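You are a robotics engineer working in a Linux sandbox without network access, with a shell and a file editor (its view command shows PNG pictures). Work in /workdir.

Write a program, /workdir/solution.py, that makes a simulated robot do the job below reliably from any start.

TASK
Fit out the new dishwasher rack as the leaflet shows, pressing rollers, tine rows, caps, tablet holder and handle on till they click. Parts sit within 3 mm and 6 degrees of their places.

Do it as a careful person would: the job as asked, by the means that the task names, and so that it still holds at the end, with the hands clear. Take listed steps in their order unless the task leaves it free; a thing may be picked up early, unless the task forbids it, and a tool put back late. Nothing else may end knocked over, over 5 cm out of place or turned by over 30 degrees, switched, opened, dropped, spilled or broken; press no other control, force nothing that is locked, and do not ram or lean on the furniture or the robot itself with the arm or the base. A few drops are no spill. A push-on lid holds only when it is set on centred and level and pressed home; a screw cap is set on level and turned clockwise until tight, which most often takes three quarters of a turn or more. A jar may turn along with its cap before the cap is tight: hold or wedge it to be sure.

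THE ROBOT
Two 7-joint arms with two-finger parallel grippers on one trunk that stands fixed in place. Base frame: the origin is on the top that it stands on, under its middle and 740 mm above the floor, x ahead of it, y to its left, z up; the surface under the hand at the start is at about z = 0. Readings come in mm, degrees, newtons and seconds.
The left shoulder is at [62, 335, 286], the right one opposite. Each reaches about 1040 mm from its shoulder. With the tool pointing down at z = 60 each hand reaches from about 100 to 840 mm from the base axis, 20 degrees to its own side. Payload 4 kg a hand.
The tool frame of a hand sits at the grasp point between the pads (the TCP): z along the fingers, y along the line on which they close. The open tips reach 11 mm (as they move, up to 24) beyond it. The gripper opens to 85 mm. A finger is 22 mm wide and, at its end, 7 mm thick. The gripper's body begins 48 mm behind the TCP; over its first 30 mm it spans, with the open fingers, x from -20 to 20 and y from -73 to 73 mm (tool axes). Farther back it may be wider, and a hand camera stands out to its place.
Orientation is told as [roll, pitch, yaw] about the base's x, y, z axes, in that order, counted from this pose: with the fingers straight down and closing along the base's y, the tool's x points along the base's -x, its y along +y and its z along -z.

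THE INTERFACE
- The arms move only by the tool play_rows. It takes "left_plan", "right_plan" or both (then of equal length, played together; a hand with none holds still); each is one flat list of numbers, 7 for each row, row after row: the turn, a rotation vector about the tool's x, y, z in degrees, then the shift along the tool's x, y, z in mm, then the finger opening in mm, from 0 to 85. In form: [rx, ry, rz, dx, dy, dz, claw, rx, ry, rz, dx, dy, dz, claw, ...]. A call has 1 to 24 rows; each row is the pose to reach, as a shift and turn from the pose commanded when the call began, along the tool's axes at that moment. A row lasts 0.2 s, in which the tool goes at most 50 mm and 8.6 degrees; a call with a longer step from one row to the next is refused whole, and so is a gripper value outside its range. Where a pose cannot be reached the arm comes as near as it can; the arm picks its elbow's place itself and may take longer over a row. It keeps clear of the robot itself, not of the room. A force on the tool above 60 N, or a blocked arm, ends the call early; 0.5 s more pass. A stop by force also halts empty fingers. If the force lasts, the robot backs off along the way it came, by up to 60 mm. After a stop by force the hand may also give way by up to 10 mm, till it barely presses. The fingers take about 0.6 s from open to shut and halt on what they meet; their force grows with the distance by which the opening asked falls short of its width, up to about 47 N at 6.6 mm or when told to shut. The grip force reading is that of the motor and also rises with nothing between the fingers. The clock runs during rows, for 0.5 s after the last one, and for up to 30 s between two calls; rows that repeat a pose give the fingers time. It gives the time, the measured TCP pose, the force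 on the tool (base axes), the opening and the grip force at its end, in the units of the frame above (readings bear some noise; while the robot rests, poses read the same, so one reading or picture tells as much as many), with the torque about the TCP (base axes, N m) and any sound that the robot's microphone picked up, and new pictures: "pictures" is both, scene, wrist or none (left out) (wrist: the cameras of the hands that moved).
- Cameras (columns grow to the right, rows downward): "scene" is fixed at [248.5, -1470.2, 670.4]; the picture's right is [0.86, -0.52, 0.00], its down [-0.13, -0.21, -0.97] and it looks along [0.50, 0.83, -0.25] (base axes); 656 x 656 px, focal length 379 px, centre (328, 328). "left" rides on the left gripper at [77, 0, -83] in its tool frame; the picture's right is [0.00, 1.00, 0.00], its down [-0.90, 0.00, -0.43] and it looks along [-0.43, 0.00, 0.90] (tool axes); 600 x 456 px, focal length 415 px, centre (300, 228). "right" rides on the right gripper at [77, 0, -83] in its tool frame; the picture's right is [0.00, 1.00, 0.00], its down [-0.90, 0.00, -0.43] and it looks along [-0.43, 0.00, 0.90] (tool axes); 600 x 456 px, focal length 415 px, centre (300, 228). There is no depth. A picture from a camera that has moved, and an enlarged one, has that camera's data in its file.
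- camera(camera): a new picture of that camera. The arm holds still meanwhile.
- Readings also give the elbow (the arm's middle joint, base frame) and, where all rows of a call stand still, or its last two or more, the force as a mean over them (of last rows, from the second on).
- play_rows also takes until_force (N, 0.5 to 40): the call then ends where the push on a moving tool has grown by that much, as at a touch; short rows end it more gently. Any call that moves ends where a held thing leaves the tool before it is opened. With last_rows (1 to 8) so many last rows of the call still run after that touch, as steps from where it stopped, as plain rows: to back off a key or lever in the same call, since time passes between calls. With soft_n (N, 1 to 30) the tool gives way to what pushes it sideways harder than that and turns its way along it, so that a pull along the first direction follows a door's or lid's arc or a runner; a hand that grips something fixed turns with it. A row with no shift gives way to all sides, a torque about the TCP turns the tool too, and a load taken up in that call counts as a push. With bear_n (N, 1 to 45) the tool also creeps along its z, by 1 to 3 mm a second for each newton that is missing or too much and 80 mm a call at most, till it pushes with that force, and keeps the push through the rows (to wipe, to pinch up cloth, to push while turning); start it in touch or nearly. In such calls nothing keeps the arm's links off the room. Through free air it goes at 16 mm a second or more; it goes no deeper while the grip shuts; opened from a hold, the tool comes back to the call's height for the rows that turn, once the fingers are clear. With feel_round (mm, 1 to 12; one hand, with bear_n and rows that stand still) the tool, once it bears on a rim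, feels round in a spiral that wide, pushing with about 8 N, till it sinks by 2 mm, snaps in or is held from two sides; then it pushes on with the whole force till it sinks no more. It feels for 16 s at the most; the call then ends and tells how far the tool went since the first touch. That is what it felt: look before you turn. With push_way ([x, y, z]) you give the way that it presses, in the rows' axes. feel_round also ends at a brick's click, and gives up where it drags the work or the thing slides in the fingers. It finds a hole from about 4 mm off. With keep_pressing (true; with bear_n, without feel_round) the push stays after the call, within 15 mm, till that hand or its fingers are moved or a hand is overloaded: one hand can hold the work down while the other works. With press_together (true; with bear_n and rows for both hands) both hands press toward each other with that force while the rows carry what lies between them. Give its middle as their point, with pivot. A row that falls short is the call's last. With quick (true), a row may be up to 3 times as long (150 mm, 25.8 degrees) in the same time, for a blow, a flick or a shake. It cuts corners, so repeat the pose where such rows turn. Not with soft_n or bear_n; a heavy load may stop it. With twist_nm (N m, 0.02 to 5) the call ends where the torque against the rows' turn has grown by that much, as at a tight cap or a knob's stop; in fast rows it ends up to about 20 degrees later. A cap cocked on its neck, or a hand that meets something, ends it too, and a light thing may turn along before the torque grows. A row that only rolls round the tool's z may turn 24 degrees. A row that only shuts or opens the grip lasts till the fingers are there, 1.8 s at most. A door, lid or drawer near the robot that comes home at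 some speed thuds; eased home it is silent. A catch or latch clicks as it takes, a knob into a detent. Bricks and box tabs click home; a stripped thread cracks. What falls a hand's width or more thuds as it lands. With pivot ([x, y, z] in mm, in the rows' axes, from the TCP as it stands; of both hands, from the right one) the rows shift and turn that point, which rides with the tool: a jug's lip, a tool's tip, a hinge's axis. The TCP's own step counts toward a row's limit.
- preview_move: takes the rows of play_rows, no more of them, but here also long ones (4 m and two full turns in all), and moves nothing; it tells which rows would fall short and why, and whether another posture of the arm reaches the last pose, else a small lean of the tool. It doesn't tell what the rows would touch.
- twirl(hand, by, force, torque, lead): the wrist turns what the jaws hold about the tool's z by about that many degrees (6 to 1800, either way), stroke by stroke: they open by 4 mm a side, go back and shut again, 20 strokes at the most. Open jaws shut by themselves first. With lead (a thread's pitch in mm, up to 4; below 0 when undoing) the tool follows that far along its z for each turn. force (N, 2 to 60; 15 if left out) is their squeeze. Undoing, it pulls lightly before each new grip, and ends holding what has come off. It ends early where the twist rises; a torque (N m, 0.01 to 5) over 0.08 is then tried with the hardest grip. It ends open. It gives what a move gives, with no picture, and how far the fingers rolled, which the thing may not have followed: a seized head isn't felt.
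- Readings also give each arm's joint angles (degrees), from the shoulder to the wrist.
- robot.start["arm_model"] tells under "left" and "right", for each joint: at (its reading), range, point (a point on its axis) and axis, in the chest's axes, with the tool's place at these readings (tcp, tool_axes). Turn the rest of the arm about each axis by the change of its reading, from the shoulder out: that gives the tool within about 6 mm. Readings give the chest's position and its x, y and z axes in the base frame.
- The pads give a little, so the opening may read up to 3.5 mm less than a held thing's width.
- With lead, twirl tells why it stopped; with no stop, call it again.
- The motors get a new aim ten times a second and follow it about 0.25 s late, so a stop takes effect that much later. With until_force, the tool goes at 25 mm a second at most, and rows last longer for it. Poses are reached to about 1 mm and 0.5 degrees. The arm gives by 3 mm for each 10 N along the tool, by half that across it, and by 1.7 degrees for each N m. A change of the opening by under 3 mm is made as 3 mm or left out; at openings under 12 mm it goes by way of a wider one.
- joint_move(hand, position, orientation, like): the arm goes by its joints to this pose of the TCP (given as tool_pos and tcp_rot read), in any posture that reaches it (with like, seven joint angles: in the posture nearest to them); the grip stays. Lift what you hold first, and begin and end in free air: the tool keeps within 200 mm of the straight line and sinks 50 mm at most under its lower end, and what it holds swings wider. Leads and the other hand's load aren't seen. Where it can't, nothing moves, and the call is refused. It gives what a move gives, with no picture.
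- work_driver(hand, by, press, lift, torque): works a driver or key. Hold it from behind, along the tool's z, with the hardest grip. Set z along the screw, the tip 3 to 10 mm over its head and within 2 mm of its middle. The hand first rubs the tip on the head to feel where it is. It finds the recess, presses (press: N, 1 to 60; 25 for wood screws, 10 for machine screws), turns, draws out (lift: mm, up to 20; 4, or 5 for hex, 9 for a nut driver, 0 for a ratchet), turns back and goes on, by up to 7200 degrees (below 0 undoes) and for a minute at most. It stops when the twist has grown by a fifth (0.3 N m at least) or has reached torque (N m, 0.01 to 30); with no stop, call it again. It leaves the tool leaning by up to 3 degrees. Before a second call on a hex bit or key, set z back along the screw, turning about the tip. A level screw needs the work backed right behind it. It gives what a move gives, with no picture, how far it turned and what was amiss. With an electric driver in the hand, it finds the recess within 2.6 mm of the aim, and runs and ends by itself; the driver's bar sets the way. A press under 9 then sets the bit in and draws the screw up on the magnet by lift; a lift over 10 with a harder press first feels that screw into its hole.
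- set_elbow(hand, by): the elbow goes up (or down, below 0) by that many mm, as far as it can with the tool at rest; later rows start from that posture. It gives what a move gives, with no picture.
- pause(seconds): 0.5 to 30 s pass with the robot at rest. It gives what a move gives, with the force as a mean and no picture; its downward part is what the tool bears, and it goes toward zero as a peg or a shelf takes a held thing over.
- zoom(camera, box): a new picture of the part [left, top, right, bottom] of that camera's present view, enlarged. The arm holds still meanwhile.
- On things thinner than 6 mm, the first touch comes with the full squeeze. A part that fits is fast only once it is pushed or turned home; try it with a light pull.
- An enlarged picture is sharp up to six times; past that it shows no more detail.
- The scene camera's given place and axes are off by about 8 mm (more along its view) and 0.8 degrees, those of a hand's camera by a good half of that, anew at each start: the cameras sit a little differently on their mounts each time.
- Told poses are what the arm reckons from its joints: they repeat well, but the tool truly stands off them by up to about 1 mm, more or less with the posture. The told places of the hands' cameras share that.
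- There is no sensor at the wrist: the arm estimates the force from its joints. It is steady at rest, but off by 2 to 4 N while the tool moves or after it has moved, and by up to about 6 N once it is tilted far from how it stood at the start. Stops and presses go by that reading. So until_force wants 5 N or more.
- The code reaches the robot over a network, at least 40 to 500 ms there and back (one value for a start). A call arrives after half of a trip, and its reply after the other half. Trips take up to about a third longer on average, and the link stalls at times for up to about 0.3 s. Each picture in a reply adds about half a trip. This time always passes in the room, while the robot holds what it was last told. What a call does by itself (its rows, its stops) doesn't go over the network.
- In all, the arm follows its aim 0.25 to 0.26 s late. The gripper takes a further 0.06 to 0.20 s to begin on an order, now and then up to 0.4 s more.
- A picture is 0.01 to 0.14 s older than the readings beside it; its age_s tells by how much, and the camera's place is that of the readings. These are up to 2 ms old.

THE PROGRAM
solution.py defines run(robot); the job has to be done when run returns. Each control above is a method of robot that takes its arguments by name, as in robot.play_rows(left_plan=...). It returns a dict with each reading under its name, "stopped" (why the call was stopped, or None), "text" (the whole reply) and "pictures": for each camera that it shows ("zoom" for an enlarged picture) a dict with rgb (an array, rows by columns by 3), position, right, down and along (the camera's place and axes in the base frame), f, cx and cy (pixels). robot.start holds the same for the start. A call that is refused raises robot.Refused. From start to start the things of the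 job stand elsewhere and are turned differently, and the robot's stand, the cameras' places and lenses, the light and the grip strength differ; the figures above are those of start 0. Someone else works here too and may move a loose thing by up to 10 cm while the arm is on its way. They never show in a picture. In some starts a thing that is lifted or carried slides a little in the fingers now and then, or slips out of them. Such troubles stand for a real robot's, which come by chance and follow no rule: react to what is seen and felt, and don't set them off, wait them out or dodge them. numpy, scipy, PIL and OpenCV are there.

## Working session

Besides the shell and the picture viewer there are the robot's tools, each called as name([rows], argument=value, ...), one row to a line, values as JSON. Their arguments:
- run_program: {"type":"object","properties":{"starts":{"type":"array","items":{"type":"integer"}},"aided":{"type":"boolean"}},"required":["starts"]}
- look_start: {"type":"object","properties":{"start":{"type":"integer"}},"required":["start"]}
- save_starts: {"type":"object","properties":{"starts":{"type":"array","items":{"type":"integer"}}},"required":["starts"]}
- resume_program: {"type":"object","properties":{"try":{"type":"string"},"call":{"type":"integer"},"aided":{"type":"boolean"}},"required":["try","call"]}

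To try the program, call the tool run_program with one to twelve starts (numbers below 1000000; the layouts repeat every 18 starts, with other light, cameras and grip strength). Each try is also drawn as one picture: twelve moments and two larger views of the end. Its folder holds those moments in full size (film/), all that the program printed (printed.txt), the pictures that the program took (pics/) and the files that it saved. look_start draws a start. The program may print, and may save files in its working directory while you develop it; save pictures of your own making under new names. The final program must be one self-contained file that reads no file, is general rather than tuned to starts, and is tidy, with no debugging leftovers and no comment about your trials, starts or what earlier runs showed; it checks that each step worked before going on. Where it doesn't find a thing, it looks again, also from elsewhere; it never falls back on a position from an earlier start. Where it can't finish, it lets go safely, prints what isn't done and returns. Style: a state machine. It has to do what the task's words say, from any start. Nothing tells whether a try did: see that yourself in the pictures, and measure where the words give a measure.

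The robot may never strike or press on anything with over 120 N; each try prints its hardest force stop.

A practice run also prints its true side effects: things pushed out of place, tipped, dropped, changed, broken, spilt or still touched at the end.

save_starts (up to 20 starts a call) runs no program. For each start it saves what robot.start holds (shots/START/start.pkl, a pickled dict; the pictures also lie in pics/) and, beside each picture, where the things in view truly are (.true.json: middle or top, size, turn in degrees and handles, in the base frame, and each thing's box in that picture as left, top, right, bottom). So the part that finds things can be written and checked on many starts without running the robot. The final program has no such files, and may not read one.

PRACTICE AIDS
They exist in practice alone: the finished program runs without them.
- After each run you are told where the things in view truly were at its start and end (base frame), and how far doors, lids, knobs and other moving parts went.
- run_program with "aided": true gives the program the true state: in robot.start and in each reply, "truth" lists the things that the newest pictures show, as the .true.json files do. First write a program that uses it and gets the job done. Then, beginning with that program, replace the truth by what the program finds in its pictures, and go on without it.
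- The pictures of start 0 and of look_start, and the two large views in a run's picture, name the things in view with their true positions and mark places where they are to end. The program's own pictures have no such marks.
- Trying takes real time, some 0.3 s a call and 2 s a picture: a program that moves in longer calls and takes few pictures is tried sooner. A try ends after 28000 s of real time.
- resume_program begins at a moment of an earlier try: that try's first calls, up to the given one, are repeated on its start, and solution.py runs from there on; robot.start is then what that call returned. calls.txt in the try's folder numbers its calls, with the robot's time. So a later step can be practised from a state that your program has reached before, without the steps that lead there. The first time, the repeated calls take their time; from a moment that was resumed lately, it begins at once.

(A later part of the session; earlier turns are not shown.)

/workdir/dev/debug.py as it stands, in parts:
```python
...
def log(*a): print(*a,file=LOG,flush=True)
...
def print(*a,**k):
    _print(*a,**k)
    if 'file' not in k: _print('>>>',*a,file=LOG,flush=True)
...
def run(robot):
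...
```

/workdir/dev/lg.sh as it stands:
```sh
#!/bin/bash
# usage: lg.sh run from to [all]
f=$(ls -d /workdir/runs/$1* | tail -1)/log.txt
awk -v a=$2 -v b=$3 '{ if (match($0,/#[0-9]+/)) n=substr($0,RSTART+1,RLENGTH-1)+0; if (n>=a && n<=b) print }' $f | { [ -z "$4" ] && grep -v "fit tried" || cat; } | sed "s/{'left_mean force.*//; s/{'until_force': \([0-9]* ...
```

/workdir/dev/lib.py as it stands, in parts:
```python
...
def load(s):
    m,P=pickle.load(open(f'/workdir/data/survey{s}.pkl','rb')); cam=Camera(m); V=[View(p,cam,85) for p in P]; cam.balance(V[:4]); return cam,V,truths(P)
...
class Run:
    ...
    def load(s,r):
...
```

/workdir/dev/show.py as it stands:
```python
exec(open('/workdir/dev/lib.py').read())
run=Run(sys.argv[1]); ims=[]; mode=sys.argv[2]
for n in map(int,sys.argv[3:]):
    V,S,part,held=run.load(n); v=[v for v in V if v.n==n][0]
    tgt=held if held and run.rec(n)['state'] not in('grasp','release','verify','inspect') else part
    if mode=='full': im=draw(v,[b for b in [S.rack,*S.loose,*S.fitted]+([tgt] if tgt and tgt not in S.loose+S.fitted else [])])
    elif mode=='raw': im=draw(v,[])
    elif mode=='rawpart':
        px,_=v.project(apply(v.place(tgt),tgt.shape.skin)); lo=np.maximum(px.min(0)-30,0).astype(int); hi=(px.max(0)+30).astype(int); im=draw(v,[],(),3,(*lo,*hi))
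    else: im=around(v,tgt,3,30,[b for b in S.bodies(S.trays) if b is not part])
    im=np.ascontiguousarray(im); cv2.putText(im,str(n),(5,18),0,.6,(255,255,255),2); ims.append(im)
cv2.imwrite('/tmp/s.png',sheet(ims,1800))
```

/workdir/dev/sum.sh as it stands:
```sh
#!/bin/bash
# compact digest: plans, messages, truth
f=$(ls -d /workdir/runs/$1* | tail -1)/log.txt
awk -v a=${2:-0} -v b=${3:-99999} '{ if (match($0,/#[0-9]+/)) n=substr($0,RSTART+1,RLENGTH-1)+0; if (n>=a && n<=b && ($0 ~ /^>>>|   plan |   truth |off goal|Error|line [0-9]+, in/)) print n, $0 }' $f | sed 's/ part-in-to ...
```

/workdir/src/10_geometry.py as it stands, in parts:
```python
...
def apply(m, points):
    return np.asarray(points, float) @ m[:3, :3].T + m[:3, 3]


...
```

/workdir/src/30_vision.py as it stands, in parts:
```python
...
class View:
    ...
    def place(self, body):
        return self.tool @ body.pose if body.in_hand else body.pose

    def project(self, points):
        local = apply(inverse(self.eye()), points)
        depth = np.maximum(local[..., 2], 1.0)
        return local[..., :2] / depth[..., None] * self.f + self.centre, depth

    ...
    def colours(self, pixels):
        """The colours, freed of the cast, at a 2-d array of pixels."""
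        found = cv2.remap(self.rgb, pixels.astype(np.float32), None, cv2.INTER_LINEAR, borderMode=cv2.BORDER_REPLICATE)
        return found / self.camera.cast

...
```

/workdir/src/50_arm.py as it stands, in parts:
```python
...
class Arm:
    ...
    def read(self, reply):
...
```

View /tmp/s.png

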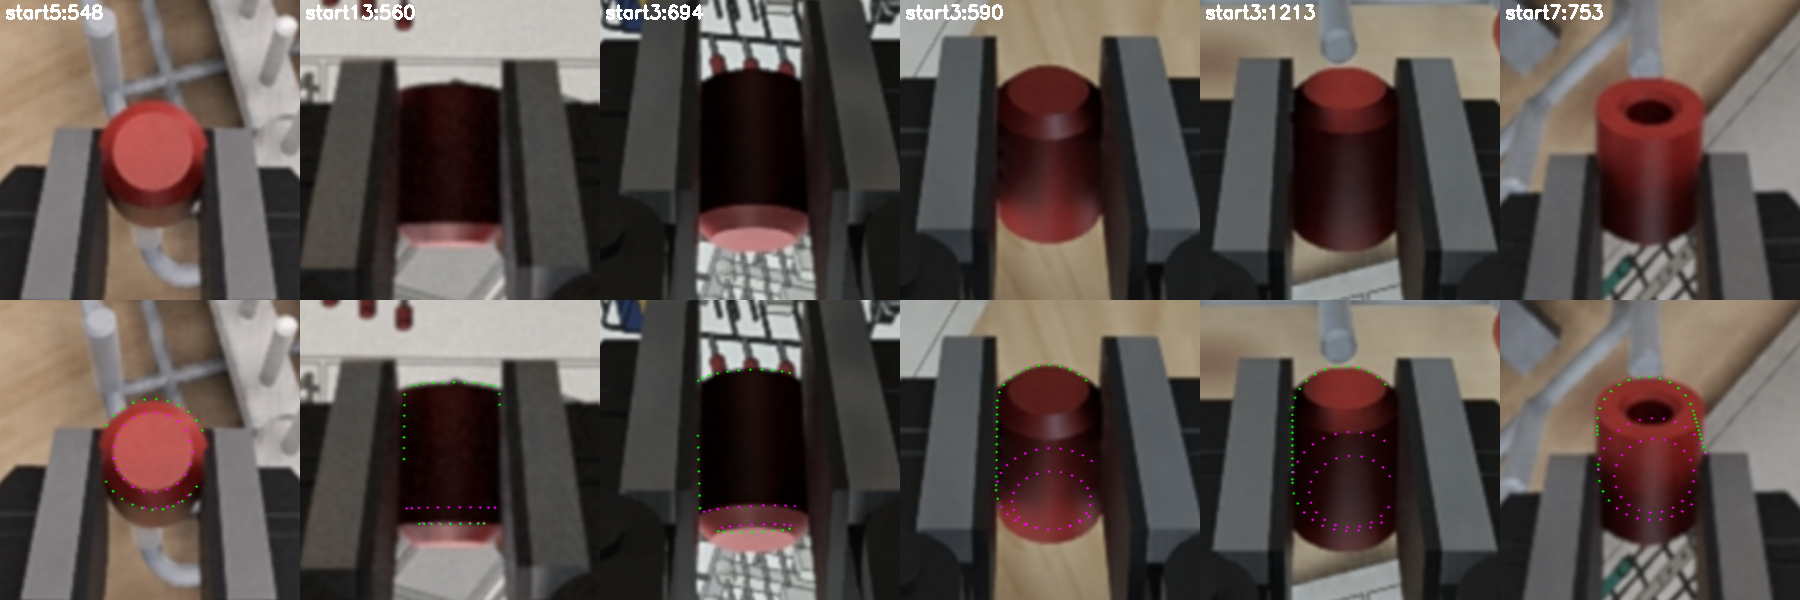

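```bash
cd /workdir; cat > dev/c3.py <<'E'
exec(open('/workdir/dev/lib.py').read())
for a in sys.argv[1:]:
    r,n=a.split(':'); n=int(n); run=Run(r); V,S,part,held=run.load(n); v=[v for v in V if v.n==n][0]
    px,_=v.project(apply(v.place(held),held.shape.skin)); c=(px.min(0)+px.max(0))/2
    ys=np.arange(c[1]-50,c[1]+55,4)
    col=v.colours(np.array([[[c[0],y] for y in ys]]))[0]
    l=np.log(col+8)
    print(a); print(' '.join('%d/%.2f/%.2f'%(k.mean(),a[0]-a[1],a[1]-a[2]) for k,a in zip(col,l)))
E
python3 dev/c3.py 024_start5:548 024_start13:560 024_start3:694 024_start3:590; for s in 5 7 13 16 12; do echo "--- $s"; dev/sum.sh 024_start$s | grep -A0 -n "" | sed -n '9,16p' | cut -c1-1500; done
```

```text
024_start5:548
140/0.01/-0.01 124/0.05/0.02 104/0.10/0.09 90/0.16/0.13 81/0.15/0.13 139/0.01/-0.02 94/0.06/0.02 77/0.63/0.17 97/0.97/0.09 119/0.73/0.07 119/0.74/0.06 120/0.71/0.07 121/0.71/0.06 119/0.70/0.06 119/0.69/0.06 117/0.68/0.07 114/0.65/0.06 60/0.82/0.02 60/0.62/0.11 73/0.36/0.24 88/0.30/0.13 143/0.04/0.01 142/0.01/-0.01 136/-0.02/-0.06 136/-0.02/-0.03 123/0.12/0.13 121/0.17/0.22
024_start13:560
196/0.02/0.04 200/0.03/0.03 198/0.02/0.03 172/0.02/0.03 198/0.02/0.03 117/0.06/0.03 22/0.78/0.12 24/0.77/0.13 22/0.76/0.20 23/0.75/0.10 21/0.72/0.09 22/0.68/0.09 19/0.75/0.10 18/0.67/0.14 19/0.65/0.10 19/0.64/0.09 20/0.60/0.14 16/0.61/0.13 15/0.70/0.10 18/0.66/0.14 104/0.33/0.03 118/0.34/0.03 174/0.23/0.02 159/0.03/0.02 158/0.03/0.01 158/0.02/0.01 161/0.01/0.02
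024_start3:694
208/0.03/0.03 53/-0.02/0.04 169/0.03/0.03 63/0.36/0.04 26/0.80/0.12 19/0.62/0.16 20/0.59/0.16 19/0.62/0.13 18/0.58/0.15 17/0.58/0.16 16/0.57/0.14 17/0.51/0.20 16/0.52/0.17 14/0.49/0.17 14/0.50/0.15 15/0.51/0.16 15/0.49/0.16 13/0.54/0.14 46/0.51/0.06 73/0.50/0.04 78/0.52/0.03 148/0.42/0.02 150/0.45/0.03 197/0.14/0.03 138/0.03/0.04 170/0.03/0.05 202/0.04/0.05
024_start3:590
146/0.15/0.22 146/0.15/0.21 146/0.16/0.22 143/0.17/0.23 49/0.89/0.17 50/0.96/0.09 49/0.96/0.11 49/0.96/0.08 49/0.94/0.09 81/0.41/-0.03 83/0.39/-0.04 70/0.47/-0.03 42/0.77/0.02 45/0.74/0.05 48/0.75/0.03 52/0.76/0.04 57/0.77/0.03 61/0.79/0.04 68/0.83/0.04 72/0.86/0.06 75/0.88/0.06 77/0.87/0.05 126/0.30/0.18 142/0.15/0.21 136/0.15/0.22 134/0.15/0.22 132/0.15/0.22
--- 5
9:>>> fitted a tine row;495 T row [-0.5 -0.2 -0.5] 0 mine 0 [10.0, 62.0];504 T cap [-45.6 20.6 -0.1] 90 mine 90 [2.0, 20.0];504 plan r1:13.1 h1 22d/0>7u/0 g27,27;532 T cap [-113.5 -81.7 -0.3] 90 mine 90 [2.0, 20.0];532 plan S5.3 h0 45d/0>44u/0 g22,22;548 >>> prong cap: it slid in the fingers;556 off goal i [0.2 -0.2 10.9 0.2 -0. 0.] ;564 off goal p [-0.7 0.2 -2.8 -6.3 -0.3 0.2] snap;568 
10:>>> fitted a prong cap;568 T clip [48.1 -6.6 67.1] 0 mine 0 [3.0, 36.0];578 T cap [-15. 47.2 -0.4] 90 mine 7 [2.0, 20.0];578 plan S4.9 h0 13u/6>14u/0 g28,22;585 >>> prong cap: it has moved;600 T cap [-15.9 48.4 -0.2] 90 mine 90 [2.0, 20.0];600 plan r1:18.0 h1 7u/0>7u/0 g23,27;612 >>> prong cap: the fingers met something;626 T cap [-15.9 48.3 -0.1] 90 mine 90 [2.0, 20.0];626 plan r1:18.0 h1 7u/0>7u/0 g23,27;637 >>> prong cap: the fingers met something;651 T cap [-15.8 48.5 -0.2] 90 mine 90 [2.0, 20.0];651 plan r1:18.0 h1 7u/0>7u/0 g23,27;663 >>> prong cap: the fingers met something;678 T cap [-15.8 48.3 -0.1] 90 mine 90 [2.0, 20.0];678 plan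 r1:18.7 h1 7u/0>7u/0 g33,27;708 T holder [89.1 -114.9 -24.] 0 mine 90 [4.0, 66.0];708 plan S3.7 h0 59u/0>30d/0 g22,22;734 off goal i [0.5 0.3 1.8 0.1 0.2 0.1] ;743 off goal p [0.7 0.1 1.8 0.1 0.2 0.2] ;763 
11:>>> fitted a prong cap;763 T row [10.4 57.2 49.8] 0 mine 0 [10.0, 62.0];773 >>> prong cap: it is not where it was seen;773 T cap [49.8 -15.8 0.2] 90 mine 90 [3.0, 19.0];787 T cap [0.1 -0.1 -0.1] 90 mine 90 [3.0, 19.0];787 plan r1:12.9 h1 22d/0>7u/0 g27,27;815 T cap [-0.2 -0.7 -0.2] 90 mine 90 [1.0, 21.0];815 plan S5.2 h0 45d/0>45u/0 g22,22;830 >>> prong cap: it slid in the fingers;839 off goal i [0.4 -0.2 10.1 0.4 -0.1 -0.] ;846 off goal p [0.3 0.4 -2.1 4.6 -2.8 0.1] ;865 
12:>>> fitted a prong cap;865 T cap [-0.2 -0.1 -0.7] 0 mine 0 [77.0, 96.0];873 T cap [0.4 -0. -0.1] 90 mine 90 [4.0, 18.0];873 plan r1:12.4 h1 0u/0>0d/0 g27,27;903 T cap [-0.6 -0.7 0.2] 90 mine 90 [1.0, 21.0];903 plan S4.9 h0 44d/0>45u/0 g22,22;919 >>> prong cap: it slid in the fingers;930 off goal i [0.5 -0.2 10.4 0.2 -0.1 -0.] ;939 off goal p [0.1 -0. -1.6 5. 3.1 0.5] ;961 
13:>>> fitted a prong cap;961 T cap [0.3 -0. -1.] 0 mine 0 [77.0, 96.0];973 T cap [-1.9 0.6 -0.4] 90 mine 16 [3.0, 20.0];973 plan S0.8 h0 0u/0>14d/0 g22,22;988 off goal i [0.6 -0.7 9.4 0.1 0.1 -0.1] ;999 off goal p [5. -1.9 8. -3.5 1. 0.] ;1000 >>> prong cap: it did not go on its seat;1011 off goal i [0.2 0.2 8.2 0. 0.1 -0.1] ;1013 off goal p [-2. -9.7 -21.3 27.4 6. 0.8] ;1014 >>> prong cap: it did not go on its seat;1018 >>> prong cap: it slid in the fingers;1027 off goal i [-0.7 0.7 9. 0. 0.2 -0.4] ;1040 off goal p [-10.7 5.4 0.6 -2.5 -2.8 1.7] ;1059 >>> prong cap: it is not home;1059 T cap [15.7 -30.4 -1.2] 0 mine 1 [77.0, 96.0];1066 >>> prong cap: it is not where it was seen;1066 T cap [15.7 -30.4 -1.2] 0 mine 1 [77.0,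 96.0];1079 T cap [-0.2 -0.6 -0.2] 90 mine 90 [0.0, 14.0];1079 plan S6.5 h0 30d/0>60u/0 g18,22;1099 off goal i [-0.1 0.1 1. 0.1 -0.6 -0.1] ;1110 off goal p [-0.2 0.2 -0.5 0.4 -1.1 -0.2] snap;1114 
14:>>> fitted a prong cap;1114 T cap [-0.2 -0.5 -0.7] 0 mine 0 [77.0, 96.0];1125 T cap [-2.3 -0.2 -2.] 111 mine 111 [-4.0, 22.0];1125 >>> prong cap: no way to take it was found;1125 plan S6.5 h0 30d/0>60u/0 g18,22;1130 T divider [217.1 46.2 -36.3] 0 mine 92 [4.0, 86.0];1131 >>> prong cap: the way was blocked;1151 T cap [-2.1 0.1 -2.5] 111 mine 111 [-4.0, 22.0];1151 >>> prong cap: no way to take it was found;1151 plan S6.5 h0 30d/0>60u/0 g18,22;1163 T cap [5.9 -2.3 6.5] 111 mine 17 [-4.0, 22.0];1163 >>> prong cap: no way to take it was found;1163 plan S6.5 h0 30d/0>60u/0 g18,22;1172 T cap [-0.3 -0.7 -0.] 111 mine 112 [-4.0, 22.0];1172 >>> prong cap: no way to take it was found;1172 plan S6.5 h0 30d/0>60u/0 g18,22;1181 T cap [-2.2 0. -2.4] 111 mine 112 [-4.0, 22.0];1181 >>> prong cap: no way to take it was found;1181 plan S6.5 h0 30d/0>60u/0 g18,22;1189 T cap [-2.3 -0. -2.5] 111 mine 113 [-4.0, 22.0];1189 >>> prong cap: no way to take it was found;1189 plan S6.5 h0 30d/0>60u/0 g18,22;1196 T cap [5.1 -2. 7.4] 111 mine 9 [-4.0, 22.0];1196 >>> prong cap: no way to take it was found;1196 plan S6.5 h0 30d/0>60u/0 g18,22;1205 T cap [-2.2 -0. 0.6] 111 mine 68 [-4.0, 22.0];1205 >>> prong cap: no way to take it was found;1205 plan S6.5 h0 30d/0>60u/0 g18,22;1212 T cap [-2. 0.1 -2.2] 111 mine 111 [-4.0, 22.0];1212 >>> prong cap: no way to take it was found;1212 plan S6.5 h0 30d/0>60u/0 g18,22;1219 T cap [-2.6 0.1 -2.8] 111 mine 95 [-4.0, 22.0];1219 >>> prong cap: no way to take it was fo
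--- 7
9:>>> fitted a tine row;510 T row [-1. -3. -0.5] 0 mine 0 [10.0, 62.0];520 T cap [-30.2 21.1 0.1] 90 mine 90 [2.0, 20.0];520 plan r1:12.7 h1 15d/0>0u/0 g27,27;549 T cap [-140.8 -59.6 -0.2] 90 mine 90 [3.0, 20.0];549 plan S5.6 h0 59u/0>29d/0 g22,22;572 off goal i [-0. -0.4 1.6 0.1 -0. 0.] ;578 off goal p [0.2 -0.3 -0.1 0.1 0.2 0.1] snap;582 
10:>>> fitted a prong cap;582 T cap [-0.9 0.8 -0.8] 0 mine 0 [77.0, 96.0];591 T cap [-1.6 0.4 -0.4] 90 mine 90 [-2.0, 17.0];591 plan r1:14.0 h1 15d/0>0d/0 g27,27;619 T cap [-1.2 0.3 -0.3] 90 mine 90 [-3.0, 17.0];619 plan S5.1 h0 60u/0>29d/0 g22,22;643 off goal i [-0.3 -0.5 1.6 -0. -0.2 0.] ;648 off goal p [-0.3 -0.6 0.2 -0.1 0.1 0.1] snap;652 
11:>>> fitted a prong cap;652 T cap [-0.8 -0.3 -1.4] 0 mine 0 [77.0, 96.0];661 T cap [-0.8 0.9 -0.2] 90 mine 7 [2.0, 20.0];661 plan S1.8 h0 2u/2>7u/0 g22,22;665 >>> prong cap: it has moved;680 >>> prong cap: it lies otherwise than it seemed;680 T cap [-0.9 0.4 -0.1] 90 mine 90 [2.0, 20.0];689 T cap [-0.8 0.8 0.] 90 mine 90 [2.0, 20.0];689 plan S11.1 h0 45d/0>44u/0 g26,18;703 >>> prong cap: it slid in the fingers;708 >>> prong cap: it could not be brought to its seat;720 off goal i [-0. 0.3 11.4 -0.2 -0. 0.] ;727 off goal p [0.9 0.8 -2.2 -6.1 1.9 -0.8] snap;731 
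12:>>> fitted a prong cap;731 T cap [-1.3 -0.9 -0.8] 0 mine 0 [77.0, 96.0];740 T cap [-0.5 2.9 -0.8] 90 mine 13 [3.0, 20.0];740 plan S2.9 h0 6d/5>7u/0 g22,22;753 >>> prong cap: it slid in the fingers;761 off goal i [0.1 1.2 5.5 0.2 -0.2 -0.1] ;771 off goal p [-0.5 12.8 -8.8 2.2 3.5 -1.7] ;789 >>> prong cap: it is not home;789 T cap [24.2 22.3 -0.1] 0 mine 0 [77.0, 96.0];796 >>> prong cap: it is not where it was seen;796 T cap [24.2 22.3 -0.1] 0 mine 0 [77.0, 96.0];808 T cap [-1.3 0. -0.5] 0 mine 0 [0.0, 19.0];808 >>> prong cap: no way to take it was found;808 File "solution.py", line 2179, in run;808 File "solution.py", line 2162, in desc;808 ValueError: matmul: Input operand 0 does not have enough dimensions (has 0, gufunc core with signature (n?,k),(k,m?)->(n?,m?) requires 1);
--- 13
9:>>> fitted a tine row;508 T row [0.5 0.8 0.1] 0 mine 0 [10.0, 62.0];518 T cap [-55.6 -41.2 0.3] 90 mine 90 [3.0, 20.0];518 plan r1:14.6 h1 37d/0>7u/0 g25,27;544 T cap [-42.7 -27.4 0.1] 90 mine 90 [2.0, 20.0];544 plan S5.8 h0 44u/0>45d/0 g22,22;560 >>> prong cap: it slid in the fingers;568 off goal i [0.4 -0.3 -4. 0.2 0.2 -0.2] ;569 off goal p [0.9 -1.2 -3.8 0.1 0.1 -0.1] ;587 >>> prong cap: it is not home;587 T clip [-6.5 45.9 68.2] 0 mine 2 [3.0, 36.0];595 >>> prong cap: it is not where it was seen;595 T clip [-6.5 45.9 68.2] 0 mine 2 [3.0, 36.0];610 T cap [-0.7 -0.2 0.1] 90 mine 90 [3.0, 20.0];610 plan r1:13.1 h0 22d/0>22d/0 g20,22;637 T cap [0.2 0.3 -0.] 90 mine 90 [2.0, 19.0];637 plan S5.4 h0 60u/0>30d/0 g22,22;657 off goal i [0.1 -0.3 1.6 -0. 0.2 0.2] ;662 off goal p [0. -0.2 0.4 -0.1 0.1 0.1] snap;666 
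10:>>> fitted a prong cap;666 T cap [-0.9 0.3 -0.5] 0 mine 0 [77.0, 96.0];673 T clip [-14.6 55.2 -12.1] 0 mine 90 [3.0, 36.0];673 >>> prong cap: no way to take it was found;673 plan S5.4 h0 60u/0>30d/0 g22,22;682 T cap [-64. 29.3 0.1] 90 mine 90 [2.0, 20.0];682 plan r1:10.6 h0 0u/0>0d/0 g22,22;709 T cap [-127.9 -99.5 0.4] 90 mine 90 [2.0, 20.0];709 plan S5.0 h0 59u/0>30d/0 g22,22;726 >>> prong cap: it slid in the fingers;736 off goal i [-0.2 0.1 8.1 -0. -0.2 -0.2] ;743 off goal p [2.3 -3.9 17.3 -29. -29.7 1.1] ;744 >>> prong cap: it did not go on its seat;764 >>> prong cap: it is not where it was seen;764 T cap [-126.8 -100.8 0.2] 90 mine 90 [2.0, 20.0];778 T cap [-150.2 -95.8 0.1] 90 mine 8 [2.0, 20.0];778 plan S0.3 h0 0d/0>7u/0 g22,22;799 off goal i [0.6 0.7 8.7 0.3 -0. 0.] ;807 off goal p [3.8 2.6 7.3 0.3 -0.7 -0.1] ;808 >>> prong cap: it did not go on its seat;818 off goal i [-1.2 0. 7.8 0.2 -0.2 0.3] ;820 off goal p [4.3 -14.6 -25.1 -1.3 1. 5.4] ;839 >>> prong cap: it is not home;839 T cap [25.1 21. -0.2] 0 mine 2 [77.0, 96.0];846 >>> prong cap: it is not where it was seen;846 T cap [25.1 21. -0.2] 0 mine 2 [77.0, 96.0];858 T clip [-11.1 38. -12.] 0 mine 90 [3.0, 36.0];858 >>> prong cap: no way to take it was found;858 File "solution.py", line 2179, in run;858 File "solution.py", line 2162, in desc;858 ValueError: matmul: Input operand 0 does not have enough dimensions (has 0, gufunc core with signature (n?,k),(k,m?)->(n?,m?) requires 1);
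--- 16
9:>>> fitted a tine row;497 T row [-0. 0.6 -0.2] 0 mine 0 [10.0, 62.0];507 T cap [0.2 0.6 -0.5] 90 mine 90 [2.0, 19.0];507 plan r1:14.4 h1 29d/0>0d/0 g25,27;535 T cap [0.4 -0.4 -0.4] 90 mine 90 [2.0, 19.0];535 plan S5.0 h0 45d/0>45u/0 g22,22;549 >>> prong cap: it slid in the fingers;557 off goal i [0.3 0.2 10.5 0.1 -0.3 -0.2] ;569 off goal p [-0.2 -0. -1.8 -4.3 -5.2 -0.9] ;591 
10:>>> fitted a prong cap;591 T cap [-0.2 0.2 -0.4] 0 mine 0 [77.0, 96.0];604 T cap [0.4 0.2 -0.4] 90 mine 90 [2.0, 20.0];604 plan r1:11.0 h0 0d/0>0d/0 g22,22;635 T cap [0.4 0.3 -0.2] 90 mine 90 [2.0, 20.0];635 plan S4.8 h0 45d/0>45u/0 g22,20;649 >>> prong cap: it slid in the fingers;658 off goal i [0.8 0.2 9.6 -0.2 -0.2 -0.1] ;670 off goal p [0.7 -1.3 -2.5 -0.3 -0.7 0.1] snap;674 
11:>>> fitted a prong cap;674 T cap [-0. -0.1 0.5] 0 mine 0 [77.0, 96.0];683 T cap [-0.2 -0.3 -0.4] 90 mine 90 [2.0, 20.0];683 plan S6.3 h0 45d/0>45u/0 g20,20;697 >>> prong cap: it slid in the fingers;705 off goal i [0.9 -1.3 4.7 0.3 -0.6 0.1] ;714 off goal p [0.9 -1.1 -1.1 0.4 -0.7 0.] snap;718 
12:>>> fitted a prong cap;718 T cap [-0.1 0.9 -0.8] 0 mine 0 [77.0, 96.0];727 T cap [-0.5 0.5 -0.6] 90 mine 90 [0.0, 14.0];727 plan r1:12.5 h1 0d/0>0u/0 g27,27;757 T cap [-0.2 0.7 -0.2] 90 mine 90 [2.0, 20.0];757 plan S4.8 h0 45d/0>45u/0 g22,22;774 >>> prong cap: it slid in the fingers;784 off goal i [0.3 0.5 3. 0.6 -0.3 0.1] ;797 off goal p [-0.3 -0.7 -0. 0.7 -0.7 0.1] ;818 
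13:>>> fitted a prong cap;818 T cap [-23.3 -23.1 -0.3] 0 mine 0 [77.0, 96.0];827 T clip [-41.8 -42.4 -8.2] 0 mine 90 [3.0, 36.0];827 plan r1:12.5 h1 15d/0>0u/0 g27,27;857 T cap [-121.1 -83.7 -0.2] 90 mine 90 [2.0, 20.0];857 plan S4.9 h0 45d/0>44u/0 g22,22;875 >>> prong cap: it slid in the fingers;883 off goal i [0.5 -0.5 3.2 0.1 0.2 0.] ;892 off goal p [0.7 -0.6 -1.4 -0.1 -0.3 -0.] snap;896 
14:>>> fitted a prong cap;896 T cap [-22.9 -23.8 -0.3] 0 mine 0 [77.0, 96.0];903 T cap [-0. 0.6 -0.3] 90 mine 90 [2.0, 20.0];903 plan S4.9 h0 45u/0>45d/0 g22,22;925 off goal i [0.2 0.1 1.3 0.1 0.2 -0.] ;931 off goal p [0. -0.1 -0.1 0.1 -0.3 -0.1] snap;935 
15:>>> fitted a prong cap;935 T cap [0.2 0. -0.4] 0 mine 0 [77.0, 96.0];950 T divider [243.8 -31.5 -31.] 0 mine 0 [4.0, 86.0];950 plan r0:7.1 h0 44d/0>45d/0 g46,46;989 T clip [-43.1 -121.7 -1.6] 0 mine 0 [3.0, 36.0];989 plan S0.6 h0 7d/0>7d/0 g46,44;1009 off goal i [0.4 -0. 7.3 0.1 -0.1 -0.2] ;1017 off goal p [-0.2 -0.5 0.6 -0.2 -0.3 0.] snap;1021 
16:>>> fitted a tablet holder;1021 T clip [45.9 40.8 5.2] 0 mine 0 [3.0, 36.0];1026 T holder [0.5 0.6 0.2] 0 mine 0 [4.0, 66.0];1026 plan S0.0 h0 0d/0>0d/0 g64,64;1047 off goal i [0.2 -0.7 -0.6 0.2 -0.3 0.] ;1056 
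--- 12
9:>>> fitted a tine row;513 T row [-0.5 -0.6 0.1] 0 mine 0 [10.0, 62.0];524 T cap [0.6 -0.2 -0.2] 90 mine 90 [0.0, 14.0];524 plan r1:12.7 h1 15d/0>0d/0 g27,27;536 >>> prong cap: the fingers did not close on it;546 >>> prong cap: it is not where it was seen;546 T cap [-48.4 -26.2 -0.2] 90 mine 90 [-2.0, 16.0];560 T cap [-21.3 -96.5 3.9] 90 mine 90 [-2.0, 16.0];560 plan r1:11.2 h0 7d/0>7d/0 g20,22;591 T handle [64.7 -116.5 -2.1] 90 mine 90 [4.0, 21.0];591 plan S5.1 h0 45d/0>45u/0 g22,22;611 off goal i [-0.2 -0.4 1.1 0.1 -0. -0.1] ;618 off goal p [-0.5 -0.3 -0.2 0.2 -0.2 -0.2] snap;622 
10:>>> fitted a prong cap;622 T clip [-47.6 10.6 67.6] 0 mine 0 [3.0, 36.0];632 T cap [0.1 -0.4 -0.1] 90 mine 90 [-2.0, 16.0];632 plan S6.5 h0 45d/0>45u/0 g22,22;654 off goal i [-0.9 0.4 2.4 -0.3 -0.1 0.] ;665 off goal p [-0.2 0.5 0.8 -0.1 -0.1 -0.2] ;684 
11:>>> fitted a prong cap;684 T cap [0.6 -0.9 -0.3] 0 mine 0 [77.0, 96.0];696 T cap [-8.6 58.2 -0.6] 90 mine 15 [2.0, 20.0];696 plan S3.3 h0 9d/9>14d/0 g22,22;699 >>> prong cap: it has moved;708 T cap [-6.7 57.7 0.1] 90 mine 90 [2.0, 20.0];708 plan r1:14.0 h0 15u/15>0d/0 g24,22;737 T handle [63.5 -115.4 -1.8] 90 mine 90 [4.0, 21.0];737 plan S4.9 h0 59u/0>29d/0 g22,22;759 off goal i [-0.1 -0.1 1.6 -0.1 -0.2 -0.] ;768 off goal p [-0.6 -0.7 1.5 -0.2 -0.2 0.1] ;787 
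12:>>> fitted a prong cap;787 T cap [-13.9 30.6 -0.3] 0 mine 0 [77.0, 96.0];796 T cap [0.3 0.1 0.] 90 mine 90 [2.0, 20.0];796 plan r1:10.0 h0 0u/0>0d/0 g22,22;824 T cap [0.2 -1. -0.1] 90 mine 90 [2.0, 19.0];824 plan S4.6 h0 60u/0>29d/0 g22,22;847 off goal i [-0. -0.1 1.5 0. -0.2 -0.] ;854 off goal p [-0.1 -0.3 0. -0.1 -0.1 0.] snap;858 
13:>>> fitted a prong cap;858 T cap [-0.1 -0.7 -0.3] 0 mine 0 [77.0, 96.0];870 T cap [0. -0.8 0.1] 90 mine 90 [2.0, 20.0];870 plan S9.3 h0 22u/0>67d/0 g22,20;892 off goal i [-0.1 -0.1 1.7 -0.4 0.2 -0.3] ;902 off goal p [0.1 -0.3 0.2 -0.3 0.2 0.1] snap;906 
14:>>> fitted a prong cap;906 T cap [-0.2 0.4 -0.3] 0 mine 0 [77.0, 96.0];915 T cap [0.4 -0.7 0.2] 90 mine 90 [2.0, 20.0];915 plan r1:12.9 h1 15d/0>0u/0 g33,27;953 T cap [0.4 0.2 0.1] 90 mine 90 [1.0, 21.0];953 plan S5.1 h0 60u/0>29d/0 g22,22;977 >>> prong cap: it slid in the fingers;982 >>> prong cap: the way was blocked;994 >>> prong cap: it slid in the fingers;1002 off goal i [-0.7 -0.1 9.3 0.1 0.3 -0.1] ;1012 off goal p [-1.6 -0.7 -1.3 0.1 0.5 -0.1] snap;1016 
15:>>> fitted a prong cap;1016 T cap [0.2 -0. -0.3] 0 mine 0 [77.0, 96.0];1028 T divider [54.9 65.7 -26.8] 0 mine 0 [4.0, 86.0];1028 plan S0.6 h0 15u/0>15u/0 g46,44;1048 off goal i [0.2 0.1 7.2 -0.1 0. -0.2] ;1052 off goal p [0.3 0.3 1. 0.3 -0.5 -0.5] snap;1056 
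16:>>> fitted a tablet holder;1056 T clip [20.7 -56.3 4.9] 0 mine 0 [3.0, 36.0];1061 T holder [0.7 0.1 0.5] 0 mine 0 [4.0, 66.0];1061 plan S0.0 h0 0u/0>0d/0 g64,64;1085 off goal i [1.1 0.6 6.4 0.2 -0.2 -0.2] ;1086 >>> cutlery holder: it did not go on its seat;1092 off goal i [0.1 1.6 7.7 0.2 0.2 -0.3] ;1093 >>> cutlery holder: it did not go on its seat;1101 off goal i [1.2 -0.8 7.6 -0.4 0.1 0.3] ;1102 >>> cutlery holder: it did not go on its seat;1110 off goal i [-0.7 0. 6.8 -0. 0.2 -0.2] ;1111 >>> cutlery holder: it did not go on its seat;1119 off goal i [2.1 0.4 5.1 0.1 -0.4 0.2] ;1129 >>> cutlery holder: it is not home;1129 T holder [1.2 -0.3 0.2] 5 mine 5 [10.0, 80.0];1135 T holder [1.1 -0.3 0.1] 5 mine 5 [10.0, 80.0];1135 plan S0.1 h0 4u/0>0u/0 g64,64;1154 off goal i [0.9 0.2 7.4 -0.3 -0.2 0.2] ;1155 >>> cutlery holder: it did not go on its seat;1163 off goal i [-0.2 0.3 -0.4 -0. 0.1 -0.] ;1173 
```

```bash
cd /workdir; dev/lg.sh 024_start5 599 616; echo; dev/lg.sh 024_start12 523 538; echo; dev/lg.sh 024_start12 972 986; echo; dev/lg.sh 024_start5 1125 1133; python3 dev/show.py 024_start5 full 599 604 605 2>&1 | tail -1
```

```text
 #599 play u7 n=10 p[306.4 242.3 86.6] F[ 0.3 -0.7 2.9] w85.3/0 
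 #600 camera
 fit level prong cap sup 0.96 n80 d[-0. -0. 0. 0. 0. 0.] at[297.1 266.5 10.8] 
 fit level prong cap sup 0.96 n80 d[ 0.1 -0.1 -0.1 0. 0. 0. ] at[297.1 266.4 10.8] 
 truth prong cap [-15.9 48.4 -0.2] 90 mine 90 [2.0, 20.0]
== prepare #600 t=1077 cpu=56
 plan r1:18.0 h1 7u/0>7u/0 g23,27 part-in-tool [ 5. 0. 23.9] pick [303.9 270.7 33.9] place [733.5 429.6 33.6]
== grasp #600 t=1077 cpu=63
 #601 play n=11 p[289.9 258.6 122.3] F[ 1. -1.6 0.4] w85.3/0 
 #602 play n=10 p[304.6 270.7 114.5] F[ 0.4 -1.1 1.1] w85.3/0 
 #603 set_ {'hand': 'left', 'by': 300.0} n=0 p[304.3 270.8 114.1] F[ 0.9 -0.9 0.2] w85.3/0 {'left hand out of reach, approached as far as the arm can': 'row 1'}
 #604 play u7 n=6 p[304. 271.1 93.9] F[ 1.6 -1. 1.6] w85.3/0 
 #605 camera
 fit grasp prong cap sup 0.93 n41 d[0.4 0.1 0. 0.2 0.1 0.4] at[297.5 266.5 10.9] 
 #606 play n=1 p[304.1 271.1 94. ] F[ 1.8 -1.1 1.4] w23.1/0 
 #607 play u7 n=9 p[304.1 270.6 58.9] F[ 1.4 -0.2 3. ] w23.1/0 
 #608 play u7 n=8 p[304.3 270.5 37.1] F[ 0.4 -0.3 3.3] w23.1/0 TOUCH row 8
 #609 play n=1 p[304.5 270.5 37.1] F[ 0.4 -0.4 3.2] w23.1/0 
 #610 play n=5 p[304.3 270.7 62.4] F[ 0. -1.7 -0.6] w23.1/0 
 #611 play n=3 p[304.8 270.2 96.7] F[1.1 0.3 0.2] w23.1/0 
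 #612 play n=1 p[304.8 270.2 96.5] F[1. 0.4 0.2] w85.3/0 
>>> prong cap: the fingers met something
== inspect #612 t=1106 cpu=63
 #613 play n=12 p[293.7 282.3 123.4] F[ 1.4 -1.3 -0.2] w85.3/0 
 #614 play n=12 p[282.4 287.2 127.9] F[ 1.3 -2. 1.1] w85.3/0 
 #615 play n=12 p[280.5 290.6 120.2] F[ 0.9 -0.5 1.2] w85.3/0 
 #616 play n=11 p[287.7 294.2 130. ] F[ 0.4 -2.2 -0.4] w85.3/0 

 #523 play u7 n=5 p[293. 326.3 97. ] F[ 1.2 -0.8 3.4] w85.2/0 
 #524 camera
 fit update prong cap sup 0.38 n31 d[ 0.1 0.7 0.5 0.2 7.4 13.4] at[365.6 192.7 9.9] 
 fit level prong cap sup 0.96 n80 d[-0. -0. 0. -0. 0. 0.] at[279.6 303.8 6.8] 
 fit level prong cap sup 0.96 n81 d[-0. -0.1 -0.1 0. -0. -0. ] at[279.6 303.8 6.8] 
 truth prong cap [ 0.6 -0.2 -0.2] 90 mine 90 [0.0, 14.0]
== prepare #524 t=890 cpu=45
 plan r1:12.7 h1 15d/0>0d/0 g27,27 part-in-tool [ 2.5 0. 20.9] pick [282.3 302.4 27.7] place [307.5 -1.1 31.7]
== grasp #524 t=890 cpu=53
 #525 play n=13 p[273.3 313.3 116.7] F[1.9 1.4 1.2] w85.2/0 
 #526 play n=12 p[282.2 303. 114.9] F[-0.2 0.6 -0.8] w85.2/0 
 #527 play u7 n=7 p[281.8 302.1 87.3] F[ 0.1 -0.5 0.7] w85.2/0 
 #528 camera
 fit grasp prong cap sup 0.93 n42 d[-0. 0.1 0. 0.2 -0.1 0.3] at[279.6 303.8 6.8] 
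 #529 play n=1 p[281.9 302. 87.4] F[-0.1 0. 0.9] w26.7/0 
 #530 play u7 n=8 p[282.4 302.2 52.6] F[1.2 0.1 1.6] w26.7/0 
 #531 play u7 n=8 p[282.4 302.5 27.9] F[ 0.7 0.4 -0.5] w26.7/0 
 #532 play n=1 p[282.4 302.5 27.9] F[ 0.6 0.4 -0.5] w9.6/0 
 #533 play n=1 p[282.4 302.5 27.9] F[ 0.7 0.5 -0.5] w26.7/0 
 #534 play n=5 p[282. 302.3 52.8] F[ 1.1 -0.2 -3. ] w26.7/0 
 #535 play n=3 p[282.6 303.3 87.8] F[ 1. 0.2 -0.6] w26.7/0 
 #536 play n=1 p[282.7 303.3 87.6] F[ 1. 0. -0.6] w85.2/0 
>>> prong cap: the fingers did not close on it
== inspect #536 t=919 cpu=53
 #537 play n=10 p[276.8 291.5 121.9] F[1.8 0.8 0.8] w85.2/0 
 #538 play n=10 p[282.2 272. 128.8] F[0.5 2.3 0.1] w85.2/0 

 #972 set_ {'hand': 'left', 'by': 300.0} n=0 p[707.5 241. 130.5] F[ 1.1 -0.4 0.5] w13.6/41 {'left hand out of reach, approached as far as the arm can': 'row 1'}
 #973 play n=10 p[418.2 352. 142.5] F[ 2.4 -0.6 0.6] w13.6/42 
 LINK 99 j[ -60.4 53.9 -67.7 102.1 -157.5 -65.8 98.1]
 #974 set_ {'hand': 'left', 'by': 300.0} n=0 p[418.3 352. 142.2] F[ 0.5 -1.1 0. ] w13.6/41 {'left hand out of reach, approached as far as the arm can': 'row 1'}
 #975 set_ {'hand': 'left', 'by': 300.0} n=0 p[418.2 352.1 142.1] F[ 0.5 -1.1 -0.1] w13.6/41 {'left hand out of reach, approached as far as the arm can': 'row 1'}
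 #976 play u7 n=3 p[418.3 352.4 136.7] F[1.5 0.1 2.7] w13.6/42 
 #977 camera
 fit held prong cap sup 0.55 n15 d[-0.5 -0. -0.1 -0.1 -1. 0.3] at[-8.6 -0. 17.4] 
 fit held prong cap sup 0.80 n20 d[-2.8 -0.4 4.8 -0.1 10.4 0. ] at[-12.4 -0.4 23.4] 
>>> prong cap: it slid in the fingers
== replan #977 t=1714 cpu=96
== carry #977 t=1714 cpu=96
 #978 set_ {'hand': 'left', 'by': 300.0} n=0 p[418.3 352.3 136.8] F[1.7 0.3 3.1] w13.6/42 {'left hand out of reach, approached as far as the arm can': 'row 1'}
 #979 set_ {'hand': 'left', 'by': 300.0} n=0 p[418.3 352.3 136.8] F[1.6 0.2 3. ] w13.6/41 {'left hand out of reach, approached as far as the arm can': 'row 1'}
 #980 play n=11 p[561.8 554.8 137.9] F[0.6 0.9 0.4] w13.6/41 
 #981 play n=10 p[479.9 404.3 131.3] F[1.7 0.9 0.6] w13.6/42 {'stopped': 'stopped in row 8 (left hand): the arm was blocked (upper arm on something outside); the commanded pose is now the me
 LINK 98 j[ -80.1 52.1 -68.8 122.7 -145.7 -20.2 68.2]
== back_off #981 t=1722 cpu=96
 #982 play n=4 p[480.4 397.8 145.5] F[ 0.4 1.9 -0.2] w13.6/41 {'stopped': 'stopped in row 3 (left hand): the arm was blocked; the commanded pose is now the measured one', 'the left upper arm
 LINK 99 j[ -80.6 51. -71.4 122.4 -146.5 -22.1 67.5]
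>>> prong cap: the way was blocked
 #983 set_ {'hand': 'left', 'by': 300.0} n=0 p[480.4 397.9 145.2] F[0.9 1.2 1. ] w13.6/42 {'left hand out of reach, approached as far as the arm can': 'row 1'}
 #984 set_ {'hand': 'left', 'by': 300.0} n=0 p[480.4 397.9 145.1] F[1. 1.2 1. ] w13.6/41 {'left hand out of reach, approached as far as the arm can': 'row 1'}
 #985 play n=11 p[643.1 549.3 201.6] F[ 1.7 -0.6 0.1] w13.6/42 
 #986 set_ {'hand': 'left', 'by': 300.0} n=0 p[643.1 549.3 201.7] F[ 0.6 -0.3 0.5] w13.6/41 {'left hand out of reach, approached as far as the arm can': 'row 1'}

 #1125 camera
 fit follow rack sup 0.85 n1097 d[-0.5 -0.1 0.2 0.1 0. -0. ] at[501.7 360.5 44.2] 
 fit level prong cap sup 0.86 n72 d[-0. -0. -0. 0. 0. 0.] at[576.7 435.8 7. ] 
 truth prong cap [-2.3 -0.2 -2. ] 111 mine 111 [-4.0, 22.0]
== prepare #1125 t=2090 cpu=115
>>> prong cap: no way to take it was found
 plan S6.5 h0 30d/0>60u/0 g18,22 part-in-tool [ 5. 0. 21.] pick [478.1 129.7 27.5] place [587.9 381.8 92.2]
== choose #1125 t=2090 cpu=116
== inspect #1125 t=2090 cpu=116
 #1126 play n=10 p[754.1 587.7 164.4] F[ 2. -1.7 1.4] w85.3/0 
 #1127 play n=10 p[903.5 661.6 204. ] F[ 1.4 -1.9 2.3] w85.3/0 
 LINK 68 j[ -50.1 76.5 -66.5 55.6 -102. -14.9 112.4]
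 #1128 set_ {'hand': 'left', 'by': 300.0} n=0 p[903.6 661.3 204.1] F[ 1.3 -1.1 1.3] w85.3/0 {'left hand out of reach, approached as far as the arm can': 'row 1'}
 LINK 80 j[ -46.7 70.5 -49.7 55.8 -143.3 -7. 139.5]
 #1129 set_ {'hand': 'left', 'by': 300.0} n=0 p[903.5 661.4 204. ] F[ 0.9 -2.5 0.9] w85.3/0 {'left hand out of reach, approached as far as the arm can': 'row 1'}
 LINK 83 j[ -45.5 69.1 -45.4 55.8 -164.9 -6.1 157.6]
 #1130 play n=10 p[912.4 656.7 165.3] F[ 2.9 -2. 3.2] w85.3/0 {'stopped': 'stopped in row 5 (left hand): the arm was blocked; the commanded pose is now the measured one', 'the left upper arm
 LINK 62 j[ -47.8 83. -73.8 43. -130.2 -26.2 173.6]
 truth cutlery divider [217.1 46.2 -36.3] 0 mine 92 [4.0, 86.0]
== back_off #1130 t=2104 cpu=116
 #1131 play n=4 p[912.4 656.9 196.2] F[ 2.1 -1.9 1.6] w85.3/0 
 LINK 63 j[ -47.8 81.8 -78. 42.2 -125.3 -29.7 170.6]
>>> prong cap: the way was blocked
 #1132 set_ {'hand': 'left', 'by': 300.0} n=0 p[912.5 656.8 196.1] F[ 3. -2.5 1.6] w85.3/0 {'left hand out of reach, approached as far as the arm can': 'row 1'}
 LINK 65 j[ -47.7 81. -75.4 42.2 -129.2 -28.9 172.1]
 #1133 set_ {'hand': 'left', 'by': 300.0} n=0 p[912.5 656.9 196.5] F[ 1.3 -0.7 1.4] w85.3/0 {'left hand out of reach, approached as far as the arm can': 'row 1'}
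 LINK 66 j[ -47.6 80.3 -73.5 42.2 -131.9 -28.3 173.3]
IndexError: list index out of range
```

```bash
cd /workdir; dev/lg.sh 024_start12 952 974 | cut -c1-130; grep -h "#981\|#982" runs/024_start12/log.txt | cut -c1-700; grep -c "out of reach" runs/024*/log.txt; grep -c " set_ " runs/024*/log.txt;  grep -c "LINK" runs/024*/log.txt; grep -h "#97[0-4]" runs/024_start12/calls.txt | head; head -c 600 runs/024_start12/calls.txt; ls runs/024_start12 | head
```

```text
 #952 play u7 n=7 p[390.4 121.7 100.7] F[-0.2 -1.7 2.1] w85.2/0 
 #953 camera
 fit level prong cap sup 0.96 n81 d[-0. 0. 0. 0. -0. 0.] at[404.4 94.2 11.1] 
 fit level prong cap sup 0.96 n81 d[ 0. -0. 0.2 0. 0. -0. ] at[404.4 94.2 11.1] 
 truth prong cap [0.4 0.2 0.1] 90 mine 90 [1.0, 21.0]
== prepare #953 t=1670 cpu=95
 plan S5.1 h0 60u/0>29d/0 g22,22 part-in-tool [-8. 0. 18.] pick [404.4 83.1 27. ] place [418.2 352.3 97.8]
== grasp #953 t=1670 cpu=96
 #954 play n=13 p[ 330.3 -177.1 139.5] F[ 3.2 -1.5 2.2] w85.2/0 
 LINK 132 j[ 0.1 70.6 -72.6 99.3 -147.6 -27.1 58.5]
 #955 set_ {'hand': 'left', 'by': 300.0} n=0 p[ 330.8 -177. 139.4] F[ 2.5 -1.2 1.7] w85.2/0 {'left hand out of reach, approached a
 LINK 135 j[ 2.7 63.9 -63.2 99.4 -171.8 -24. 79.1]
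 #956 set_ {'hand': 'left', 'by': 300.0} n=0 p[ 330.7 -177. 139.3] F[ 2.5 -1.3 1.7] w85.2/0 {'left hand out of reach, approached a
 LINK 135 j[ 2.7 64. -63.3 99.4 -171.8 -24. 79.1]
 #957 play n=12 p[270.1 -6.5 142.3] F[ 0.2 -1.4 0.7] w85.2/0 
 LINK 145 j[ 20.2 63.8 -62.2 76.4 -155.1 -94. 35.1]
 #958 set_ {'hand': 'left', 'by': 300.0} n=0 p[269.8 -6.6 141.9] F[1.3 0.1 0.2] w85.2/0 {'left hand out of reach, approached as fa
 #959 set_ {'hand': 'left', 'by': 300.0} n=0 p[269.8 -6.5 141.6] F[1.2 0. 0.1] w85.2/0 {'left hand out of reach, approached as far
 #960 play n=12 p[405.1 82.7 126.5] F[-0.8 -0.1 0.9] w85.2/0 
 #961 play u7 n=9 p[404.1 83.4 86.6] F[ 0.5 -1.5 1.9] w85.2/0 
 #962 camera
 fit grasp prong cap sup 0.93 n42 d[-0.1 -0.2 0. -0.2 0. 0.1] at[404.3 94. 11.1] 
 #963 play n=1 p[403.8 82.8 86.5] F[-0.3 -0.5 1.3] w22.0/0 
 #964 play u7 n=8 p[404.3 83.8 52. ] F[ 1.4 -0.1 0.2] w22.0/0 
 #965 play u7 n=8 p[404.2 82.9 27.2] F[-0.6 -0.2 1.6] w22.0/0 
 #966 play n=2 p[404.1 82.5 27.5] F[-1.1 0.1 1.5] w22.0/0 
 #967 play n=2 p[404.3 83.2 27. ] F[-0.8 0.2 1.2] w22.0/0 
 #968 play n=1 p[404.3 83.2 27.1] F[-0.7 0.1 1.4] w13.6/42 
 #969 play u15 n=4 p[404.2 82.8 41.8] F[ 0.1 -0.8 -1.5] w13.6/42 
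== carry #969 t=1699 cpu=96
 #970 play n=11 p[683.5 132.7 135. ] F[0.7 0.1 0. ] w13.6/42 
 #971 play n=10 p[707.5 241.4 131.2] F[1.6 0. 1. ] w13.6/42 
 LINK 112 j[ -34.4 58.7 -61.8 91.2 -118.9 -30.6 66.1]
 #972 set_ {'hand': 'left', 'by': 300.0} n=0 p[707.5 241. 130.5] F[ 1.1 -0.4 0.5] w13.6/41 {'left hand out of reach, approached as
 #973 play n=10 p[418.2 352. 142.5] F[ 2.4 -0.6 0.6] w13.6/42 
 LINK 99 j[ -60.4 53.9 -67.7 102.1 -157.5 -65.8 98.1]
 #974 set_ {'hand': 'left', 'by': 300.0} n=0 p[418.3 352. 142.2] F[ 0.5 -1.1 0. ] w13.6/41 {'left hand out of reach, approached as
    #981 play  n=10 p[479.9 404.3 131.3] F[1.7 0.9 0.6] w13.6/42 {'stopped': 'stopped in row 8 (left hand): the arm was blocked (upper arm on something outside); the commanded pose is now the measured one', 'the left upper arm leant on something, up to 31 N': ''}
== back_off  #981 t=1722 cpu=96
    #982 play  n=4 p[480.4 397.8 145.5] F[ 0.4  1.9 -0.2] w13.6/41 {'stopped': 'stopped in row 3 (left hand): the arm was blocked; the commanded pose is now the measured one', 'the left upper arm leant on something, up to 38 N': ''}
runs/024_start12/log.txt:104
runs/024_start13/log.txt:54
runs/024_start16/log.txt:121
runs/024_start3/log.txt:76
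runs/024_start5/log.txt:87
runs/024_start7/log.txt:68
runs/024_start12/log.txt:104
runs/024_start13/log.txt:54
runs/024_start16/log.txt:121
runs/024_start3/log.txt:76
runs/024_start5/log.txt:85
runs/024_start7/log.txt:68
runs/024_start12/log.txt:38
runs/024_start13/log.txt:30
runs/024_start16/log.txt:24
runs/024_start3/log.txt:5
runs/024_start5/log.txt:17
runs/024_start7/log.txt:3
1 3.3 s play_rows
2 6.0 s set_elbow
3 9.5 s play_rows
4 12.5 s play_rows
5 12.7 s camera
6 15.3 s play_rows
7 15.4 s camera
8 17.9 s play_rows
9 18.1 s camera
10 20.5 s play_rows
11 20.6 s camera
12 25.9 s play_rows
13 28.2 s play_rows
14 28.3 s camera
15 31.3 s play_rows
16 33.7 s play_rows
17 36.1 s play_rows
18 38.1 s set_elbow
19 38.3 s camera
20 41.8 s play_rows
21 41.9 s camera
22 44.4 s play_rows
23 46.5 s play_rows
24 46.6 s camera
25 57.6 s play_rows
26 60.2 s play_rows
27 61.8 s set_elbow
28 63.2 s play_rows
29 63.3 s camera
30 66.8 s play_rows
31 70.0 s play_rows
32 70.2 s camera
33calls.txt
film
film.png
log.txt
pics
printed.txt
rec.pkl
solution.py
```

```bash
cd /workdir; python3 dev/show.py 024_start5 full 600 605; python3 - <<'E'
import pickle
s=pickle.load(open('/workdir/shots/0/start.pkl','rb'))
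for j in s['arm_model']['left']['joints'] if 'joints' in s['arm_model']['left'] else [s['arm_model']['left']]: print(j)
E
```

```text
{'at': [25.17, 12.81, 60.57, 90.02, -11.19, 83.68, -143.98], 'range': [[-175.0, 175.0], [-126.0, 126.0], [-175.0, 175.0], [2.0, 145.0], [-175.0, 175.0], [-117.0, 117.0], [-175.0, 175.0]], 'point': [[60.0, 330.0, -128.3], [62.3, 334.9, 0.0], [107.2, 320.8, 205.2], [153.0, 295.8, 409.1], [324.1, 412.5, 385.1], [409.4, 474.3, 373.5], [409.6, 474.2, 206.1]], 'axis': [[0.0, 0.0, -1.0], [0.4253, 0.905, 0.0], [0.2006, -0.0943, 0.9751], [-0.5596, 0.806, 0.1931], [0.8041, 0.5844, -0.1093], [-0.5879, 0.8089, 0.0001], [0.0006, 0.0006, -1.0]], 'slides': [False, False, False, False, False, False, False], 'tcp': [409.7, 474.3, 64.0], 'tool_axes': [[-1.0, 0.0002, -0.0006], [0.0002, 1.0, 0.0006], [0.0006, 0.0006, -1.0]]}
```

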